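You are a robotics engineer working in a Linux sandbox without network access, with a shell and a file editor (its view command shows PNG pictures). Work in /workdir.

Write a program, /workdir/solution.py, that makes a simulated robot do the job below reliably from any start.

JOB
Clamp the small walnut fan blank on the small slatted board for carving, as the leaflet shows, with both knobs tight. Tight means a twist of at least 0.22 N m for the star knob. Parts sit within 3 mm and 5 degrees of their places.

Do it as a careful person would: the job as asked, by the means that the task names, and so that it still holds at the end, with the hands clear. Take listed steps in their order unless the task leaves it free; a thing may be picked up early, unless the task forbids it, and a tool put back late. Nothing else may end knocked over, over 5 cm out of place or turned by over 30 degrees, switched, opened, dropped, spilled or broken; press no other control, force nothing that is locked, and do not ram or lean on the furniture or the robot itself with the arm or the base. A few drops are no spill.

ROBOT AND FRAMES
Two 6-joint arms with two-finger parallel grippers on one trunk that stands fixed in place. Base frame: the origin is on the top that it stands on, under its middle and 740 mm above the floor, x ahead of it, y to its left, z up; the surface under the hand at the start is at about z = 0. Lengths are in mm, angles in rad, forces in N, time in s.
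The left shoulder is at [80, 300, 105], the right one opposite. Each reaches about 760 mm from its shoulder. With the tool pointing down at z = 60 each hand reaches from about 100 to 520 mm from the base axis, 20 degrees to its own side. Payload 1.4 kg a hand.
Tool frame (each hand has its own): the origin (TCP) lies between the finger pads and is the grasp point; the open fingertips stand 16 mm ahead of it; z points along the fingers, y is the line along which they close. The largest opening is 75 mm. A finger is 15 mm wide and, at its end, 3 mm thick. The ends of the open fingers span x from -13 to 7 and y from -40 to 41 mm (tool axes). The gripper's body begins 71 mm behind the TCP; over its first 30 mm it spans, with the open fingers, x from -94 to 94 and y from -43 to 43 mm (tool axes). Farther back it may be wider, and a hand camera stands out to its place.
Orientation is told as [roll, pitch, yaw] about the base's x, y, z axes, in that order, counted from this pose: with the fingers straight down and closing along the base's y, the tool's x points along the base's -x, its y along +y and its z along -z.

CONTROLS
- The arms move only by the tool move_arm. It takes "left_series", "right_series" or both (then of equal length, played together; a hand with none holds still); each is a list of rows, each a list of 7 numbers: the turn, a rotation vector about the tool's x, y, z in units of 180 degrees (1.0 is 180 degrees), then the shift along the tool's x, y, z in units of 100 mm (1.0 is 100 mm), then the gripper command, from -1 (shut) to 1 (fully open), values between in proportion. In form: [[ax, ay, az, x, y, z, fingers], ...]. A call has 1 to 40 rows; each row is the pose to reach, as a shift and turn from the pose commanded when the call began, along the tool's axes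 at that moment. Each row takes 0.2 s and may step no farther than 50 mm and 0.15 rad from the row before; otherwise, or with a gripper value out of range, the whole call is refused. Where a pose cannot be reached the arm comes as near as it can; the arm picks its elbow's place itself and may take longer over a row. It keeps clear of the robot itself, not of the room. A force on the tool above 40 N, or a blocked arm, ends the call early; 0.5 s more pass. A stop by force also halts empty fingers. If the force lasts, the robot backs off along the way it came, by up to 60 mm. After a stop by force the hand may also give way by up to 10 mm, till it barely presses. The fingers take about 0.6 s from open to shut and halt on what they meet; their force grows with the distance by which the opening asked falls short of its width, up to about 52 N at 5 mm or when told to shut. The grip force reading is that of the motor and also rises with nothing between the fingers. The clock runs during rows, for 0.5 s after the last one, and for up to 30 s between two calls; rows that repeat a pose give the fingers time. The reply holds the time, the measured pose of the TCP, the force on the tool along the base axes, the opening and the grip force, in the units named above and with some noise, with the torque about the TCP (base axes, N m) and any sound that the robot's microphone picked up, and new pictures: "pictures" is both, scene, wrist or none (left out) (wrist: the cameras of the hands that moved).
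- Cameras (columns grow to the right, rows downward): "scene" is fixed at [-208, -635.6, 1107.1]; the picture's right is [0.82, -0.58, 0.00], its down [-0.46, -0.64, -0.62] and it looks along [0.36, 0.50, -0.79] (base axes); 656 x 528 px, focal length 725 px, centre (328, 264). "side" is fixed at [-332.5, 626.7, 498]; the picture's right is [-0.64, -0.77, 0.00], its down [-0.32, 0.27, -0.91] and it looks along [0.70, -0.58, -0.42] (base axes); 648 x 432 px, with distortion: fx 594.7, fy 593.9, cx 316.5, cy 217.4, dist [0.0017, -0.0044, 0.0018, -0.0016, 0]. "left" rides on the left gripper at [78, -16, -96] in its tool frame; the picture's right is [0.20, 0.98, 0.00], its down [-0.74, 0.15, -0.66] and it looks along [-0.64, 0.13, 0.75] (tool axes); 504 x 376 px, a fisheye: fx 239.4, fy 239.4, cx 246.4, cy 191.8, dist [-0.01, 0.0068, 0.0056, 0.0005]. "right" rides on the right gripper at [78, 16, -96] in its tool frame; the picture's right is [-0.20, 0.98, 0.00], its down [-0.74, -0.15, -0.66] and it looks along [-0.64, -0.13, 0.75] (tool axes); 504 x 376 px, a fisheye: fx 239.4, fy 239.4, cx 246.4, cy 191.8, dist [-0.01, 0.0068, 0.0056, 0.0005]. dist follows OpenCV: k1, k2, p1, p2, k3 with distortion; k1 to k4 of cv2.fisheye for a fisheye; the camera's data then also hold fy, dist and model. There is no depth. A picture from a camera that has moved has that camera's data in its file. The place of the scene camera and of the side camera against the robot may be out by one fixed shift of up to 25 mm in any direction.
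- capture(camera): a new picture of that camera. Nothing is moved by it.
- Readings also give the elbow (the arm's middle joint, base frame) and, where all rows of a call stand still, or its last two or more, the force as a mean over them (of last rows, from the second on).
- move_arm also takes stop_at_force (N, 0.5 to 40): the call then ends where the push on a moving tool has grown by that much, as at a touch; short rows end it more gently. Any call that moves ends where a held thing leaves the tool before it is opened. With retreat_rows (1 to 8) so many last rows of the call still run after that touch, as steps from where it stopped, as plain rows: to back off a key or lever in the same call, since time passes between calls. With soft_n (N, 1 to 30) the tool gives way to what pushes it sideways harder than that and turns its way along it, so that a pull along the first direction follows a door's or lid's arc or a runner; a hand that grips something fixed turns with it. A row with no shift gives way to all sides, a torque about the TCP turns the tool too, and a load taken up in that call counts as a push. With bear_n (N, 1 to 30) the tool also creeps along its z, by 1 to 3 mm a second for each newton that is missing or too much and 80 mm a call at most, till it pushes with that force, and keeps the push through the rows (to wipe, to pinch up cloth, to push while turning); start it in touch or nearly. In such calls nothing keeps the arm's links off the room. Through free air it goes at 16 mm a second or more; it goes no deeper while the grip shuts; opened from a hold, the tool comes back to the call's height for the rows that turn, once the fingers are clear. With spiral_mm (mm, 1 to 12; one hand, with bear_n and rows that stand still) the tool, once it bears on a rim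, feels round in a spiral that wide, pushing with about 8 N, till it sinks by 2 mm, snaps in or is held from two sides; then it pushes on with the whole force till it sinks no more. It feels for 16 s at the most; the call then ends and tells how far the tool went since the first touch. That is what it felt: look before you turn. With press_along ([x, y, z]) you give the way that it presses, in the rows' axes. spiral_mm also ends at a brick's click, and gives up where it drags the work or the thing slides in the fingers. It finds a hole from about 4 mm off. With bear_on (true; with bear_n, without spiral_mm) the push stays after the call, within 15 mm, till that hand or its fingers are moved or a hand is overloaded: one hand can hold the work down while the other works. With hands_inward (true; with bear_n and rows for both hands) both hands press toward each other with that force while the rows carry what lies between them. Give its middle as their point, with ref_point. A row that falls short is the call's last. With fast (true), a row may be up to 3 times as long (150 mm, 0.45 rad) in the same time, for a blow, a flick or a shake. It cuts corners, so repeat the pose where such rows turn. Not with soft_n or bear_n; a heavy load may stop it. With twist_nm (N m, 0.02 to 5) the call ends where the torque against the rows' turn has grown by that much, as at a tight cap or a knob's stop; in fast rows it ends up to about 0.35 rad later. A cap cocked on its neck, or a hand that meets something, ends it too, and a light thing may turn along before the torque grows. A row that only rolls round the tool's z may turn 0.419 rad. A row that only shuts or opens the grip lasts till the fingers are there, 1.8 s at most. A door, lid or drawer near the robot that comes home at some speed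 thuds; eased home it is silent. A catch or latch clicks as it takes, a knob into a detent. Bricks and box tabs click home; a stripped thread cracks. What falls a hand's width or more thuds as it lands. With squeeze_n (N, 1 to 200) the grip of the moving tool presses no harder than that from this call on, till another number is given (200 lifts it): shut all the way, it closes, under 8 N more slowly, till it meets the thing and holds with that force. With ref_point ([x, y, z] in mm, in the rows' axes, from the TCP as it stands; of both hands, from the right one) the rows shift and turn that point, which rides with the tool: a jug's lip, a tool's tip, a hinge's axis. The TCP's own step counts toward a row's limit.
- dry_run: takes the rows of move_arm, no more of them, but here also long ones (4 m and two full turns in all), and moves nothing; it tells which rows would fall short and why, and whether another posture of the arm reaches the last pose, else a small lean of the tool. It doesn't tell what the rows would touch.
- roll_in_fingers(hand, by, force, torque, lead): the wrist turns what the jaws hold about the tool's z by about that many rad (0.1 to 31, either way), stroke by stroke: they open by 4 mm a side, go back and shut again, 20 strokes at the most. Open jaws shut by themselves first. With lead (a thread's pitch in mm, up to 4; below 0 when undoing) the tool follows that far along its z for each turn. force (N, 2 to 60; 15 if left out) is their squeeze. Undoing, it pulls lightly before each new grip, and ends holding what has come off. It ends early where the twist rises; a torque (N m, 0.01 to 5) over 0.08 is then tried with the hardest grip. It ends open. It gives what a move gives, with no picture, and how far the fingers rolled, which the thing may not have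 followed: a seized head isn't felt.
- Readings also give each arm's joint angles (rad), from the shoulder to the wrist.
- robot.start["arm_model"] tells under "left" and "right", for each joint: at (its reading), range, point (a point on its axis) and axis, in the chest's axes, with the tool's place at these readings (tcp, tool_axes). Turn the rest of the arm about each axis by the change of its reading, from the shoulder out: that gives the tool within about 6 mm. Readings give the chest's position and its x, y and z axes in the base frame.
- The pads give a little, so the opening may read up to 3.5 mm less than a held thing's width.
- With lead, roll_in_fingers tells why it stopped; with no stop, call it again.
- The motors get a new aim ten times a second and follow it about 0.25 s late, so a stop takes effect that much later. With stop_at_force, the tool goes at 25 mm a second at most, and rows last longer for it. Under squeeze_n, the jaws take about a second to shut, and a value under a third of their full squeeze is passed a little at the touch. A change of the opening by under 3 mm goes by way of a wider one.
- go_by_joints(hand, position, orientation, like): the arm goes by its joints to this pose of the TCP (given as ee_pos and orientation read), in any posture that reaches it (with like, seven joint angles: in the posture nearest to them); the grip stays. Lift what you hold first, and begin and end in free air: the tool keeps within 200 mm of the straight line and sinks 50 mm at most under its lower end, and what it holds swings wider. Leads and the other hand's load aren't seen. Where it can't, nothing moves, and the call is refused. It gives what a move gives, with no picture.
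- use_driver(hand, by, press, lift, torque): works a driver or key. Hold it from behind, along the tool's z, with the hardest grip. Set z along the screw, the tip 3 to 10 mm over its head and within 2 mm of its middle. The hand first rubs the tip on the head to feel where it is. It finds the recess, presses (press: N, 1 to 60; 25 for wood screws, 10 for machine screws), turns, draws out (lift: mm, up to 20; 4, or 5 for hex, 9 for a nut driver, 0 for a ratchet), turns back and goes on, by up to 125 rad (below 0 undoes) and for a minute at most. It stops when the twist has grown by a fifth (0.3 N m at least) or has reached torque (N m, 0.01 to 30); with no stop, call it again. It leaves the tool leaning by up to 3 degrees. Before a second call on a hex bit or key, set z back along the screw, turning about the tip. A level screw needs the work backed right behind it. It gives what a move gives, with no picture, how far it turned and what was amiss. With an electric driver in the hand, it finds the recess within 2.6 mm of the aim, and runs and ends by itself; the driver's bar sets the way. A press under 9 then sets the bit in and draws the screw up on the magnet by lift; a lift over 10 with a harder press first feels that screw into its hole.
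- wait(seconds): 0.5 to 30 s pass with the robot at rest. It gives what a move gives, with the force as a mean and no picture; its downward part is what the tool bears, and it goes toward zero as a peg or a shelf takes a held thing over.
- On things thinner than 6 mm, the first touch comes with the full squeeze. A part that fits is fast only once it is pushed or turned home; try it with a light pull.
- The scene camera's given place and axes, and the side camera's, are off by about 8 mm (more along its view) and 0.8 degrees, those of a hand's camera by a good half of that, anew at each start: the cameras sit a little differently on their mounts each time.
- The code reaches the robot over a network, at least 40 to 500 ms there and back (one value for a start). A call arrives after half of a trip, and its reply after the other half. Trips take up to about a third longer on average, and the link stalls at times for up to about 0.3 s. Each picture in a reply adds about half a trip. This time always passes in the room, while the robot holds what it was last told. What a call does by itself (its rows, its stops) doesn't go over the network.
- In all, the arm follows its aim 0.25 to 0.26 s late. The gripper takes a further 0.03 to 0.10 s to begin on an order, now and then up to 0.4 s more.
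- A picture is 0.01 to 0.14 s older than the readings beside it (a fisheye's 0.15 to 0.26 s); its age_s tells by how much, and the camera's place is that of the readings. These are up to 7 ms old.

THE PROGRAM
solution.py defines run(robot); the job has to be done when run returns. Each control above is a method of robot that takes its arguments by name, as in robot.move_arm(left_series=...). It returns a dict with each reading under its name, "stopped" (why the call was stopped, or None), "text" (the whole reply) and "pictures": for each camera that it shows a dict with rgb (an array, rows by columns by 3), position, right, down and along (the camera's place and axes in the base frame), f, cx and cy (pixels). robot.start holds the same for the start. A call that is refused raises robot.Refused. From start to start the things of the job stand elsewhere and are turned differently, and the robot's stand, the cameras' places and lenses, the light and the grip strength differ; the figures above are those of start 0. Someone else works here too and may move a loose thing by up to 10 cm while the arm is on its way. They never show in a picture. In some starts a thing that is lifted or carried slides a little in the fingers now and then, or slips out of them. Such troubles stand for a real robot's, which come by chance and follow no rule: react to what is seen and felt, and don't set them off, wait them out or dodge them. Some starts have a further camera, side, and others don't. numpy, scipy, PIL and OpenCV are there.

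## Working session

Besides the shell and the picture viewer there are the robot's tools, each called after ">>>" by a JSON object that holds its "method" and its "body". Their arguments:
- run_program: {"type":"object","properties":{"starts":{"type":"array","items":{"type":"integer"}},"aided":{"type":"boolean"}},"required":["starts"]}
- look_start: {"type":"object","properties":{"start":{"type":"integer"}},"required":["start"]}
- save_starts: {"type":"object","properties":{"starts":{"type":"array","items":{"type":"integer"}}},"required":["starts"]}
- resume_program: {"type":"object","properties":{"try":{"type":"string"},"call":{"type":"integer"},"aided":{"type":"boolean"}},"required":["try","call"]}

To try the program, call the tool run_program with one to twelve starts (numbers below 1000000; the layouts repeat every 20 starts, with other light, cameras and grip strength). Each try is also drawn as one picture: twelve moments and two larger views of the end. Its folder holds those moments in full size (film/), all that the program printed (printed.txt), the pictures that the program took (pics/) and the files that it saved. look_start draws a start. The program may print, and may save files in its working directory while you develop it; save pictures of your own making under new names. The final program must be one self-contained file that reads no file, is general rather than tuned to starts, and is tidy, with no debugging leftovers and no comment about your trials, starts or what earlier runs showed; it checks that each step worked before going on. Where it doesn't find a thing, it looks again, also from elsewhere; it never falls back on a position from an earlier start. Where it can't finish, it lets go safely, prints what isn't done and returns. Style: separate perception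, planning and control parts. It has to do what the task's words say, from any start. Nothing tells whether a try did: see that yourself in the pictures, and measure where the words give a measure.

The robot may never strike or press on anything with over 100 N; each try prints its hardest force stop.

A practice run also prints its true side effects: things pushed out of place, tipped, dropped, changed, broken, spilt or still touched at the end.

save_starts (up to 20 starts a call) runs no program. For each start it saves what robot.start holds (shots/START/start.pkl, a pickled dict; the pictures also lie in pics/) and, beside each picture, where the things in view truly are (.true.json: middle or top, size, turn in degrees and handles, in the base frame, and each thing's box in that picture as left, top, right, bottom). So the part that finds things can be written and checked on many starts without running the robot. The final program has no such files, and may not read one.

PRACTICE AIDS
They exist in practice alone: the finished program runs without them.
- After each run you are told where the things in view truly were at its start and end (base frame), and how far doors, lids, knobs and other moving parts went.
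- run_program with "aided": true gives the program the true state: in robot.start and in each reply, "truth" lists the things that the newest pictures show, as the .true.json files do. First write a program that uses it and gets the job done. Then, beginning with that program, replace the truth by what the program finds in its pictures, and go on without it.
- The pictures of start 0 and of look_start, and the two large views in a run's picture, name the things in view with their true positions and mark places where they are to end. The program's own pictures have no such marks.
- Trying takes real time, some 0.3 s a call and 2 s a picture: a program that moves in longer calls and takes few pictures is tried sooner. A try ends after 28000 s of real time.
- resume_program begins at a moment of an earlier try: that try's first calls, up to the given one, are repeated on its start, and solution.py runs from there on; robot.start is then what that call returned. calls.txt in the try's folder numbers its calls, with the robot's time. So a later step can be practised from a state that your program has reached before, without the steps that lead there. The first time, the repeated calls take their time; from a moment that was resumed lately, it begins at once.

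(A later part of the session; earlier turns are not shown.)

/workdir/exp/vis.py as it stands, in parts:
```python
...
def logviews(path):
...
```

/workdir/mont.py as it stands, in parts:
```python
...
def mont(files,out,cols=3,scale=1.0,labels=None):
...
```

```bash
cd /workdir && cat exp/cal.py exp/cal2.py exp/bfit.py exp/truecam.py exp/cam0.py t1.py mont.py exp/e1.py; python3 lst.py
```

```text
from bfit import *
D=pickle.load(open('/workdir/v/poses.pkl','rb'))
ax=[EZ,EY,EY,EY,EX,EZ]
def moments(h,q):
    F=link_frames(h,q);ms=[(1,[0,0,130],1.2),(2,[-30,0,130],1.0),(3,[0,0,50],.45),(4,[0,0,20],.4),(5,[10,0,80],.7)]
    return np.array([sum(m*9.81e-3*np.cross(apply(F[k],c)-F[j][:3,3],-EZ) for k,c,m in ms if k>=j)@F[j][:3,:3] for j in range(6)])
def adj(T):
    R=T[:3,:3];p=T[:3,3];A=np.zeros((6,6));A[:3,:3]=R;A[3:,3:]=R;A[:3,3:]=np.cross(p,R.T).T/200;return A
def cols(h,v,B,x):
    q=v['q'];F=link_frames(h,q+x[:6]/200);C=F[-1]@MOUNT[h]@nudge(x[6:12]);Ci=inv(C);Ms=v['mom']
    A=[adj(Ci@f) for f in F];J=np.array([A[j][:,3:]@ax[j] for j in range(6)]).T
    g=np.array([Ms[j]@ax[j] for j in range(6)])
    c={'o':(J,10),'m':(np.eye(6),[4,4,4,1.4,1.4,1.4]),'B':(adj(Ci@B),[.4,.4,3,.01,.01,.5]),
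       'g':(J*g,2),'T':(adj(Ci@B)[:,3:5],3),'X':(adj(Ci@B)[:,:2],4),'s':(J*q,4),'t':(A[6],[3,3,3,10,10,10]),
       'f':(np.array([A[j][:,3:]@Ms[j] for j in range(6)]).T,2),'k':(J*np.tanh(g/.03),2),'d':(J*v['dir'],2),
       'l':(np.hstack([a[:,:3] for a in A[:6]]),2),'a':(np.hstack([a[:,3:] for a in A[:6]]),2),'h':(np.c_[J*np.sin(2*q),J*np.cos(2*q),J*np.sin(q),J*np.cos(q)],2),
       'c':(np.r_[apply(Ci@B,[0,0,22]),0,0,0][:,None],.01)}
    E=Ci@B@inv(v['M']);return c,np.r_[E[:3,3],rotvec(E)*200]
def fit(B,o,h,use,noise=.3):
    x=np.zeros(12)
    for it in range(3):
        Js=[];ys=[];Ws=[]
        for v in o:
            c,y=cols(h,v,B,x);J=np.hstack([c[u][0] for u in use]);sig=np.concatenate([np.ones(c[u][0].shape[1])*c[u][1] for u in use])
            Js.append(J);ys.append(y+J[:,:12]@x[:12]);Ws.append(np.linalg.cholesky(np.linalg.inv(np.linalg.inv(v['H'])*.5+np.eye(6)*noise**2)).T*v.get('w',1))
        A=np.vstack([w@j for w,j in zip(Ws,Js)])*sig;b=np.concatenate([w@y for w,y in zip(Ws,ys)]);H=A.T@A+np.eye(len(sig));z=np.linalg.solve(H,A.T@b);x=z*sig
    R=np.array([y-j@x for y,j in zip(ys,Js)]);r=(b-A@z).reshape(-1,6)
    return x,R,(r**2).sum()+z@z+np.linalg.slogdet(H)[1],(r**2).sum(1)
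for (s,h),(B,o) in D.items():
    for i,v in enumerate(o):
        v['mom']=moments(h,v['q']);v['dir']=np.sign(v['q']-o[i-1]['q'])
    x,R,c,r=fit(B,o,h,'omBgTX');o[:]=[v for v,e in zip(o,r) if e<60]
if __name__=='__main__':
    for u in sys.argv[1].split(','): print(u,int(sum(fit(B,o,h,'omB'+u)[2] for (s,h),(B,o) in D.items())),end=' | ')
    print()
    for (s,h),(B,o) in D.items():
        x,R,c,r=fit(B,o,h,'omB'+sys.argv[2]);print(s,h[0],len(o),'z %.1f'%x[14],x[6:9].round(1),x[18:].round(1),'mad',(np.median(np.abs(R),0)*1.5).round(1))
from cal import *
import cal
oc=cal.cols
def cols(h,v,B,x):
    c,y=oc(h,v,B,x);F=link_frames(h,v['q']+x[:6]/200);Ci=inv(F[-1]@MOUNT[h]@nudge(x[6:12]));A=adj(Ci@frame(None,ARM_BASE[h]))
    c['X']=(A[:,:3],10);c['T']=(A[:,3:],3);c['B']=(c['B'][0],[.3,.3,.01,.01,.01,.3]);c['P']=(A[:,4:5],3)
    return c,y
cal.cols=cols
if __name__=='__main__':
  for u in sys.argv[1].split(','): print(u,int(sum(fit(B,o,h,'omB'+u)[2] for (s,h),(B,o) in D.items())),end=' | ')
  print()
  u='omB'+sys.argv[2]
  for (s,h),(B,o) in D.items():
    x,R,c,r=fit(B,o,h,u)
    E=[]
    for p in([400,297*SIDE[h],122],[330,50*SIDE[h],60],[200,250*SIDE[h],30]):
        T=tool_pose(p,[0,0,0]);q=inverse(h,T);v=dict(q=q,mom=moments(h,q),dir=np.zeros(6),M=np.eye(4));cc,_=cols(h,v,B,x*0)
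        d=np.hstack([cc[k][0]*(k not in 'mB') for k in u])@x;E.append((T@MOUNT[h]@nudge(d)@inv(MOUNT[h])-T)[:3,3].round(0))
    print(s,h[0],x[18:].round(1),*E)
import sys;sys.path.insert(0,'/workdir/exp')
from cam0 import *
G0=dict(top=22,ring=22.3,ro=12,ri=7.3,hx=70,hy=33.5,hm=58,fl=105,f0=-77,f1=-55,fz=34,su=113,sv=-23,sr=4,rim=22,bl=160,bw=90)
def model(g):
    P=[];D=[];N=[];Kd=[]   # point, tangent, direction to brighter side, kind
    a=np.linspace(0,2*np.pi,20,endpoint=False);c=np.c_[np.cos(a),np.sin(a),0*a];t=np.c_[-np.sin(a),np.cos(a),0*a]
    def add(p,d,n,k):
        P.append(p);D.append(np.broadcast_to(d,p.shape));N.append(np.broadcast_to(n,p.shape));Kd.extend([k]*len(p))
    for x,y in((0,g['hm']),(g['hx'],g['hy']),(-g['hx'],g['hy'])):
        add(c*g['ro']+[x,y,g['ring']],t,-c,0);add(c*g['ri']+[x,y,g['ring']],t,c,0)
    def rect(x0,x1,y0,y1,z,sg,k,n1,n2):
        for (A,B,n,m) in(((x0,y0),(x1,y0),-EY,n1),((x0,y1),(x1,y1),EY,n1),((x0,y0),(x0,y1),-EX,n2),((x1,y0),(x1,y1),EX,n2)):
            s=(np.arange(m)[:,None]+.7)/(m+.4);A=np.array([*A,z]);B=np.array([*B,z]);add(A+(B-A)*s,unit(B-A),n*sg,k)
    rect(-g['fl'],g['fl'],g['f0'],g['f1'],g['fz'],-1,1,30,8)
    rect(-g['fl'],g['fl'],g['f0'],g['f1'],g['top'],-1,2,15,4)
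    rect(-g['bl'],g['bl'],-g['bw'],g['bw'],g['rim'],1,3,30,15)
    return np.vstack(P),np.vstack(D),np.vstack(N),np.array(Kd)
def fmask(V):
    m=np.max([v['rgb'].max(2) for v in V],0);sat=np.max([v['rgb'][...,0].astype(int)-v['rgb'][...,2] for v in V],0)
    return cv2.erode(((sat>35)|(m>150)).astype(np.uint8),np.ones((11,11),np.uint8))
def samp(im,p): return cv2.remap(im,p[...,0].astype(np.float32),p[...,1].astype(np.float32),cv2.INTER_LINEAR)
def match(v,M,g,reach):
    P,D,N,Kd=model(g);eye=inv(M)[:3,3];f=((eye-P)*N).sum(1)
    use=(Kd==0)|((Kd==1)&(f>8))|((Kd==2)&(f<-30))|((Kd==3)&(f<-8))
    p=proj(apply(M,P));t=unit(proj(apply(M,P+D*.3))-p);n=np.c_[-t[:,1],t[:,0]];n*=np.sign(((proj(apply(M,P+N*.3))-p)*n).sum(1))[:,None]
    use&=(samp(v['mask'],p[None])[0]>0)&(p[:,1]>4)
    s=np.arange(-reach-1,reach+1.01,.5);pr=sum(samp(v['g'],p[:,None]+n[:,None]*s[None,:,None]+k*t[:,None]) for k in(-1,0,1))/3
    gr=pr[:,2:]-pr[:,:-2];k=gr[:,1:-1].argmax(1)+1;i=np.arange(len(k));a,b,c=gr[i,k-1],gr[i,k],gr[i,k+1]
    off=s[k+1]+.5*np.clip(.5*(a-c)/np.minimum(a-2*b+c,-1e-6),-.5,.5);use&=(b>5)&(b>=a)&(b>=c)
    return np.where(use)[0],(p+n*off[:,None])[use],n[use]
def nudge(x): return frame(rot(x[3:]/200),x[:3])
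def coarse(v,M,g):
    P,D,N,Kd=model(g);w=np.where(Kd==0,1.,.5);ex=np.where(Kd==0,2.2,5)[:,None];A=apply(M,P+N*ex);B=apply(M,P-N*ex)
    im=cv2.GaussianBlur(np.log(v['g']+10),(0,0),1.2)
    r=np.radians(np.arange(-7,7.1,.9));W=np.stack(np.meshgrid(r,r,r[::2]),-1).reshape(-1,3);R=Rotation.from_rotvec(W).as_matrix()
    pa=proj(A@R.transpose(0,2,1));pb=proj(B@R.transpose(0,2,1))
    sc=((samp(im,pa)-samp(im,pb))*samp(v['mask'],pa)*samp(v['mask'],pb)*w).sum(1)
    return frame(R[sc.argmax()])@M
def pnp(v,M,g,reaches=(7,5,3,2)):
    P=model(g)[0]
    for reach in reaches:
        i,tg,n=match(v,M,g,reach)
        if len(i)<40:return M,0,9
        f=lambda x:((proj(apply(nudge(x)@M,P[i]))-tg)*n).sum(1)
        r=least_squares(f,np.zeros(6),loss='cauchy',f_scale=reach/5);M=nudge(r.x)@M
    v['m_']=(i,tg,n);v['J']=r.jac
    return M,(np.abs(r.fun)<.7).sum(),np.median(np.abs(r.fun))
def load(s):
    st,V=views(f'/workdir/runs/004_start{s}');B=boardpose(st)
    for h in HANDS:
        m=fmask([v for v in V if v['h']==h])
        for v in V:
            if v['h']==h:v['mask']=m;v['g']=cv2.GaussianBlur(v['rgb'][...,:2].astype(np.float32).mean(2),(0,0),.6)
    return st,V,B
if __name__=='__main__':
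    g=dict(G0);All=[]
    for s in(0,13,18):
        st,V,B=load(s)
        for h in HANDS:
            for v in [v for v in V if v['h']==h][7:23]:
                v['M'],n,e=pnp(v,coarse(v,inv(v['C'])@B,g),g)
                if n>100:All.append(v)
    keys=[k for k in g if k not in('su','sv','sr','ring','bl')]
    for it in range(4):
        H=0;b=0
        P0=model(g)[0];dP=[(model({**g,k:g[k]+.01})[0]-P0) for k in keys]
        for v in All:
            v['M'],v['n'],v['e']=pnp(v,v['M'],g,(3,2));i,tg,n=v['m_']
            f=lambda x,P:((proj(apply(nudge(x)@v['M'],P[i]))-tg)*n).sum(1)
            z=np.zeros(6);r=f(z,P0);w=1/np.sqrt(1+(r/.4)**2)
            A=np.array([(f(e*.01,P0)-r)/.01 for e in np.eye(6)]).T*w[:,None];Bm=np.array([(f(z,P0+d)-r)/.01 for d in dP]).T*w[:,None]
            Bm-=A@np.linalg.lstsq(A,Bm,rcond=None)[0];H=H+Bm.T@Bm;b=b+Bm.T@(r*w)
        d=-np.linalg.solve(H,b)
        for k,x in zip(keys,d):g[k]+=x*1.3
        print(len(All),np.median([v['e'] for v in All]),{k:round(float(x),2) for k,x in g.items()})
    pickle.dump((g,[{k:v[k] for k in('M','rgb','mask','n','e')} for v in All]),open('/workdir/v/bfit.pkl','wb'))
from cal2 import *
U='omBXTg'
_c={}
def truecam(s,h,q):
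    B,o=D[s,h]
    if (s,h) not in _c:_c[s,h]=fit(B,o,h,U)[0]
    x=_c[s,h];v=dict(q=q,mom=moments(h,q),dir=np.zeros(6),M=np.eye(4));cc,_=cols(h,v,B,x)
    d=np.hstack([cc[k][0] for k in U])[:,12:]@x[12:];M=MOUNT[h]@nudge(x[6:12])
    C=forward(h,q+x[:6]/200)@M@nudge(d);return C,C@inv(M)
def grid(im,xs,ys,step=20):
    im=np.ascontiguousarray((255*(np.clip(im/160,0,1))**.6).astype(np.uint8))
    for i,x in enumerate(xs):
        if abs(x/step-round(x/step))<1e-6: im[::3,i]=(0,255,0);cv2.putText(im,str(int(round(x))),(i+1,10),0,.35,(255,0,0))
    for i,y in enumerate(ys):
        if abs(y/step-round(y/step))<1e-6: im[i,::3]=(0,255,0);cv2.putText(im,str(int(round(y))),(1,i-2),0,.35,(255,0,0))
    return im
import sys;sys.path.insert(0,'/workdir/exp')
from dev import *
from scipy.optimize import least_squares
MOUNT={'left':frame(rot([-0.59962,-0.48808,1.30386]),[78.3,-16.1,-96]),'right':frame(rot([-0.51495,-0.63255,1.69009]),[78.3,16.1,-96])}
K=[-0.01,0.0068,0.0056,0.0005]
def proj(P):
    r=np.maximum(np.hypot(P[...,0],P[...,1]),1e-9);t=np.arctan2(r,P[...,2]);t2=t*t
    d=t*(1+t2*(K[0]+t2*(K[1]+t2*(K[2]+t2*K[3]))))*239.4/r
    return np.stack([246.4+d*P[...,0],191.8+d*P[...,1]],-1)
def views(path):
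    L=pickle.load(open(path+'/log.pkl','rb'));out=[]
    for i,(n,k,o) in enumerate(L):
        if 'left_ee_pos' in o:m=o
        if n=='capture' and k['camera'] in HANDS:
            h=k['camera'];c=o['pictures'][h];R=np.c_[c['right'],c['down'],c['along']];u,_,v=np.linalg.svd(R)
            C=frame(u@v,c['position']);T=C@inv(MOUNT[h])
            out.append(dict(i=i,h=h,rgb=c['rgb'],C=C,T=T,q=inverse(h,T),truth=o.get('truth'),m=m,pic=c))
    return L[0][2],out
def ortho(rgb,Tcm,z,xs,ys):
    X,Y=np.meshgrid(xs,ys);p=proj(apply(Tcm,np.stack([X,Y,X*0+z],-1))).astype(np.float32)
    return cv2.remap(rgb,p[...,0],p[...,1],cv2.INTER_CUBIC)
def boardpose(st):
    B=[t for t in st['truth'] if t['name']=='small slatted board'][0]
    return frame(rot(EZ*np.radians(B['yaw'])),[*B['centre'][:2],0])
import sys;sys.path.insert(0,'exp')
import truecam as tc
from vis import *
from scipy.optimize import least_squares
Z=np.array([14,8,0,-8,-16,-26,-36.]);ZB=np.array([14,6,-4,-14.])
def shape(x,h):
    s=Shape()
    for k,side in enumerate((-1,1)):
        p=x[k*12:k*12+12];t=p[:7];xb=p[7:11];tip=p[11]
        paths=[(np.c_[np.full(7,6.5),37.5+t,Z],EX),(np.array([[5,37.5+.7,tip],[5,37.5+1.5,tip]]),EX),(np.c_[xb,np.full(4,37.5),ZB][::-1],-EY)]
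        m=side*SIDE[h]
        for P,n in paths:
            s.add_border((P*[1,m,1])[::int(m)],unit([1,0,-1]),1.5 if len(P)>2 else .25)
    return s.add_solids(box(-1,1,-1,1,500,501))
x=np.tile([2.3,3.5,5.5,8,12,17,22,-5,-13,-23,-33,16.5],2).astype(float)
W=[]
for s in(0,5,8,12,13,18):
    st,V=logviews(f'runs/004_start{s}')
    for h in HANDS:
        P=[v for v in V if v.hand==h][:7];pic=dict(P[0].picture,rgb=np.percentile([v.picture['rgb'] for v in P],70,axis=0))
        v=View(h,pic,75,P[0].bench);v.pose=np.eye(4);tc.truecam(s,h,P[0].joints);v.m0=inv(CAMERA_MOUNT[h]@tc.nudge(tc._c[s,h][6:12]));v.M=v.m0;W.append(v)
for it in range(5):
    A=[];b=[];D=[]
    S={h:shape(x,h) for h in HANDS}
    for v in W:
        f=fit_shape(S[v.hand],v.M,[v],near(v.m0,[1,1,1,.003,.003,.003]),(5,3,2),slack=.01,masked=False);v.M=f.pose;D.append(np.r_[pose_step(inv(v.m0)@v.M)[:3],f.quality])
        t=trace(v,S[v.hand],v.M);o,w=find_edges(v,t,5 if it<2 else 2);P=t.edges[:,:3];J=np.zeros((len(P),24))
        sl=np.array([((v.lens(apply(v.M,P+.01*a))-t.pixels)*t.normals).sum(1)/.01 for a in np.eye(3)]).T
        for i,p in enumerate(P):
            k=12*int(p[1]*SIDE[v.hand]>0)
            if abs(p[0]-6.5)<1e-6: J[i,k:k+7]=[np.interp(-p[2],-Z,e)*sl[i,1]*np.sign(p[1]) for e in np.eye(7)]
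            elif abs(abs(p[1])-37.5)<1e-6: J[i,k+7:k+11]=[np.interp(-p[2],-ZB,e)*sl[i,0] for e in np.eye(4)]
            else: J[i,k+11]=sl[i,2]
        A.append(J*w[:,None]);b.append(o*w)
    A=np.vstack(A);b=np.concatenate(b);x+=least_squares(lambda d:A@d-b,np.zeros(24),loss='cauchy').x
print(x.reshape(2,12).round(1),np.mean(D,0),np.std(D,0),np.median(abs(b)))
mont([overlay(v,[(shape(x,v.hand),v.M)],3,centre=(250,200),half=105)[100:480] for v in W[:2]],'v/a.png',2)
import sys
from PIL import Image, ImageDraw
def mont(files,out,cols=3,scale=1.0,labels=None):
    ims=[Image.open(f).convert('RGB') if isinstance(f,str) else Image.fromarray(f) for f in files]
    w=int(max(i.width for i in ims)*scale);h=int(max(i.height for i in ims)*scale)
    rows=(len(ims)+cols-1)//cols
    M=Image.new('RGB',(w*cols,h*rows))
    for k,i in enumerate(ims):
        if scale!=1: i=i.resize((int(i.width*scale),int(i.height*scale)),Image.LANCZOS)
        l=labels[k] if labels else (files[k][-22:] if isinstance(files[k],str) else str(k))
        ImageDraw.Draw(i).text((3,3),str(l),fill=(0,255,0))
        M.paste(i,((k%cols)*w,(k//cols)*h))
    M.save(out)
if __name__=='__main__':
    mont(sys.argv[4:],sys.argv[1],int(sys.argv[2]),float(sys.argv[3]))
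def run(robot):
    r=Rec(robot)
    try: main(r)
    finally: r.save()
def main(r):
    import os
    print(os.getcwd(), os.cpu_count(), os.path.exists('/workdir/NOTES.md'))
    def go(h,p,o):
        t=time.time()
        try: a=r.go_by_joints(hand=h,position=list(p),orientation=list(o))
        except r.Refused as e: print('refused',p,o,e);return
        print(h,p,o,'->',np.round(np.array(a[h+'_ee_pos'])-p,1),np.round(np.array(a[h+'_orientation'])-o,3),a['t'],a['stopped'],a[h+'_force'],round(time.time()-t,1))
        return a
    for h,s in (('left',1),('right',-1)):
        go(h,[330,s*300,200],[0,0,0])
        first=True
        for p,o in [([380,s*100,200],[0,-.2,0]),([380,s*20,180],[0,-.3,-s*.6]),([330,s*60,200],[0,0,-s*1.2]),([380,s*80,120],[0,0,-s*.3]),([360,s*100,140],[0,0,s*.8]),([400,-s*20,130],[0,-.4,-s*.7]),([340,s*20,130],[0,0,-s*2.0]),([350,s*80,150],[s*.35,0,0]),([380,s*0,150],[-s*.35,-.1,0])]:
            a=go(h,p,o)
            if a:
                t=time.time();c=r.capture(camera=h);
                if first: print(a['text']);print(c.keys(),c['text'],time.time()-t);first=False
        a=go(h,[330,s*300,200],[0,0,0])
        T=pose([330,s*300,200],[0,0,0])
        for ax in range(3):
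            for d in (2,2,2,2,2,-2,-2,-2,-2,-2,-2,-2,4):
                T2=T.copy();T2[ax,3]+=d
                a=r.move_arm(**{h+'_series':[row(T,T2,1)]});T=T2
                if h=='left': print(ax,d,np.round(np.array(a[h+'_ee_pos'])-T[:3,3],1),a[h+'_orientation'],a[h+'_force'],a[h+'_joint angles'],a['t'])
    print(a['text'])
0 BOARD(350,30,34 y-90) fan(398,320,20 y-90) dog(247,252,19) dog(194,375,19) dog(216,134,19) cl(400,-305,20 y156 T90) cl(202,-174,8 y168 T18) kn(233,-318,13) kn(382,-228,22) leaf(600,76,133 y-89)
1 BOARD(350,180,34 y-90) fan(495,493,18 y-166 T4) dog(251,577,19) dog(196,499,19) dog(469,195,19) cl(215,83,8 y49 T18) cl(210,-115,8 y-59 T18) kn(466,-66,13) kn(428,-135,14 y-130 T60) leaf(605,180,133 y-90)
2 BOARD(360,128,34 y-86) fan(428,477,20 y168) dog(207,373,19) dog(273,538,28) dog(202,482,19) cl(214,-217,8 y-96 T18) cl(284,-186,26 y90) kn(350,-191,22) kn(215,-54,13) leaf(592,75,133 y-95)
3 BOARD(350,-70,34 y-90) fan(419,225,20 y171) dog(246,208,19) dog(207,17,19) dog(252,282,19) cl(457,-358,11 y-72 T90) cl(209,-450,8 y-158 T18) kn(193,-340,13) kn(320,-320,22) leaf(578,-89,133 y-90)
4 BOARD(350,-70,34 y-90) fan(397,235,20 y-90) dog(290,174,29) dog(223,3,19) dog(243,240,19) cl(425,-418,13 y-2 T26) cl(199,-382,8 y177 T18) kn(475,-323,13) kn(214,-459,13) leaf(582,-70,133 y-90)
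5 BOARD(350,30,34 y-90) fan(398,320,20 y-90) dog(171,218,12 y138 T90) dog(217,131,19) dog(214,48,19) cl(198,-194,8 y-151 T18) cl(472,-114,8 y97 T18) kn(218,-307,13 y161 T180) kn(401,-202,22) leaf(605,156,133 y-91)
6 BOARD(300,-8,34 y3) fan(400,313,20 y-92) dog(217,399,19) dog(223,340,19) dog(198,195,19) cl(475,-216,8 y24 T18) cl(383,-197,17 y166 T18) kn(227,-164,13) kn(231,-248,13) leaf(589,73,133 y-87)
7 BOARD(312,-162,34 y178) fan(393,107,20 y-92) dog(205,130,19) dog(212,55,19) dog(480,156,19) cl(219,-350,8 y-97 T18) cl(213,-433,8 y24 T18) kn(417,-346,13) kn(451,-478,13) leaf(596,-176,133 y-89)
8 BOARD(348,27,34 y-88) fan(456,337,19 y168 T4) dog(353,346,28 y-3 T180) dog(196,254,19) dog(218,119,19) cl(222,-263,8 y71 T18) cl(170,-156,8 y104 T18) kn(454,-306,13) kn(340,-182,22) leaf(579,13,133 y-88)
9 BOARD(350,-70,34 y-90) fan(398,220,20 y-90) dog(233,251,19) dog(226,157,19) dog(224,-107,19) cl(465,-392,8 y162 T18) cl(125,-432,8 y73 T18) kn(257,-259,13) kn(480,-310,13) leaf(582,-51,133 y-88)
10 BOARD(350,-70,34 y-90) fan(398,220,20 y-90) dog(196,77,19) dog(221,132,19) dog(232,275,19) cl(412,-416,12 y-174 T11) cl(188,-105,8 y-33 T18) kn(214,-373,13) kn(166,-187,13) leaf(581,-119,133 y-90)
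11 BOARD(350,130,34 y-90) fan(398,420,20 y-90) dog(234,323,12 y-159 T90) dog(199,356,19) dog(237,414,19) cl(185,-67,8 y-13 T18) cl(315,-186,26 y93) kn(375,-99,22) kn(205,-146,13) leaf(584,155,133 y-88)
12 BOARD(314,162,34 y176) fan(388,481,20 y-90) dog(316,527,21 y-125 T90) dog(315,307,19) dog(222,324,19) cl(336,-64,17 y83 T18) cl(179,-66,8 y131 T18) kn(221,-184,13) kn(461,-168,13) leaf(610,131,133 y-90)
13 BOARD(345,30,34 y-89) fan(398,320,20 y-90) dog(218,213,19) dog(252,355,19) dog(209,126,19) cl(352,-272,26 y42) cl(288,-293,26 y91) kn(196,-21,13) kn(226,-272,13) leaf(580,-5,133 y-89)
14 BOARD(350,30,34 y-90) fan(398,320,20 y-90) dog(252,330,19) dog(221,198,19) dog(475,47,19) cl(389,-303,26 y104) cl(409,-170,12 y-177 T11) kn(224,-218,13) kn(233,-336,13) leaf(605,30,133 y-90)
15 BOARD(350,30,34 y-90) fan(398,320,20 y-90) dog(196,243,19) dog(315,382,28 y180 T4) dog(298,438,19) cl(203,-295,8 y-110 T18) cl(480,-27,8 y92 T18) kn(213,-159,13) kn(176,-17,13) leaf(605,30,133 y-90)
16 BOARD(343,74,34 y-91) fan(376,359,20 y-95) dog(165,452,19) dog(191,280,19) dog(145,229,19) cl(109,45,8 y-137 T18) cl(321,-274,17 y-168 T18) kn(430,-269,13) kn(158,-227,13) leaf(556,47,133 y-91)
17 BOARD(350,30,34 y-90) fan(398,320,20 y-90) dog(206,211,19) dog(220,105,19) dog(208,425,19) cl(206,-323,8 y36 T18) cl(291,-289,26 y85) kn(352,-165,22) kn(299,-171,22) leaf(588,9,133 y-91)
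18 BOARD(326,-10,34 y178) fan(398,320,20 y-90) dog(247,356,19) dog(488,269,19) dog(390,137,19) cl(258,-298,13 y-117 T26) cl(330,-254,17 y-89 T18) kn(377,-215,22) kn(210,-387,13) leaf(605,30,133 y-90)
19 BOARD(350,-70,34 y-90) fan(398,220,20 y-90) dog(198,177,19) dog(291,334,15 y-17 T102) dog(191,-93,19) cl(468,-329,8 y28 T18) cl(354,-312,17 y-14 T18) kn(317,-419,22) kn(190,-351,13) leaf(608,-135,133 y-90)
```

View /workdir/start0/pics/000_scene.png

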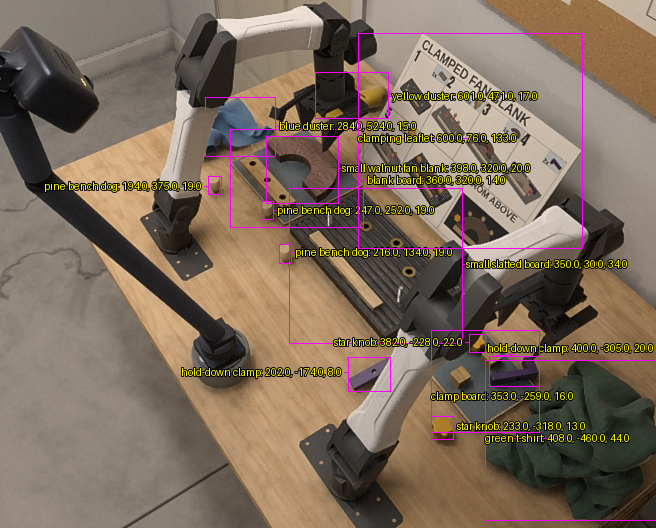

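```bash
cd /workdir && export OMP_NUM_THREADS=1 OPENBLAS_NUM_THREADS=1 && ls v | head -80 && cat > t2.py <<'E'
import sys;sys.path.insert(0,'exp')
from vis import *
st,V=logviews('runs/004_start0')
print(len(V),[sum(v.hand==h for v in V) for h in HANDS])
L=[v for v in V if v.hand=='left'];R=[v for v in V if v.hand=='right']
mont([v.picture['rgb'] for v in L[:7]+[L[10]]+R[:7]+[R[12]]],'v/a.png',4,.8)
print(st['text'][:1500])
E
python3 t2.py
```

```text
a.png
bfit.pkl
poses.pkl
62 [31, 31]
t: 0.0
left_ee_pos: [394.2, 296.7, 118.8]
left_orientation: [-0.001, 0.024, 0.0]
left_force: [0.1, -0.6, -0.1]
left_moment: [-0.02, 0.01, -0.03]
left_gripper_width: 75.0
left_gripper_force: 0.0
left_joint angles: [0.007, 0.438, 0.0, 1.318, 1.41, 1.569, 0.007]
left_elbow: [191.9, 298.9, 344.1]
right_ee_pos: [396.7, -296.9, 122.2]
right_orientation: [0.004, 0.026, 0.0]
right_force: [0.1, -0.5, 0.3]
right_moment: [-0.01, 0.05, 0.01]
right_gripper_width: 75.0
right_gripper_force: 0.0
right_joint angles: [0.007, 0.452, 0.0, 1.285, 1.431, 1.567, 0.007]
right_elbow: [194.9, -299.2, 342.0]
chest position: [0.1, 0.1, 104.9]
chest axes: [[1.0, 0.0, 0.0], [0.0, 1.0, 0.0], [0.0, 0.0, 1.0]]
```

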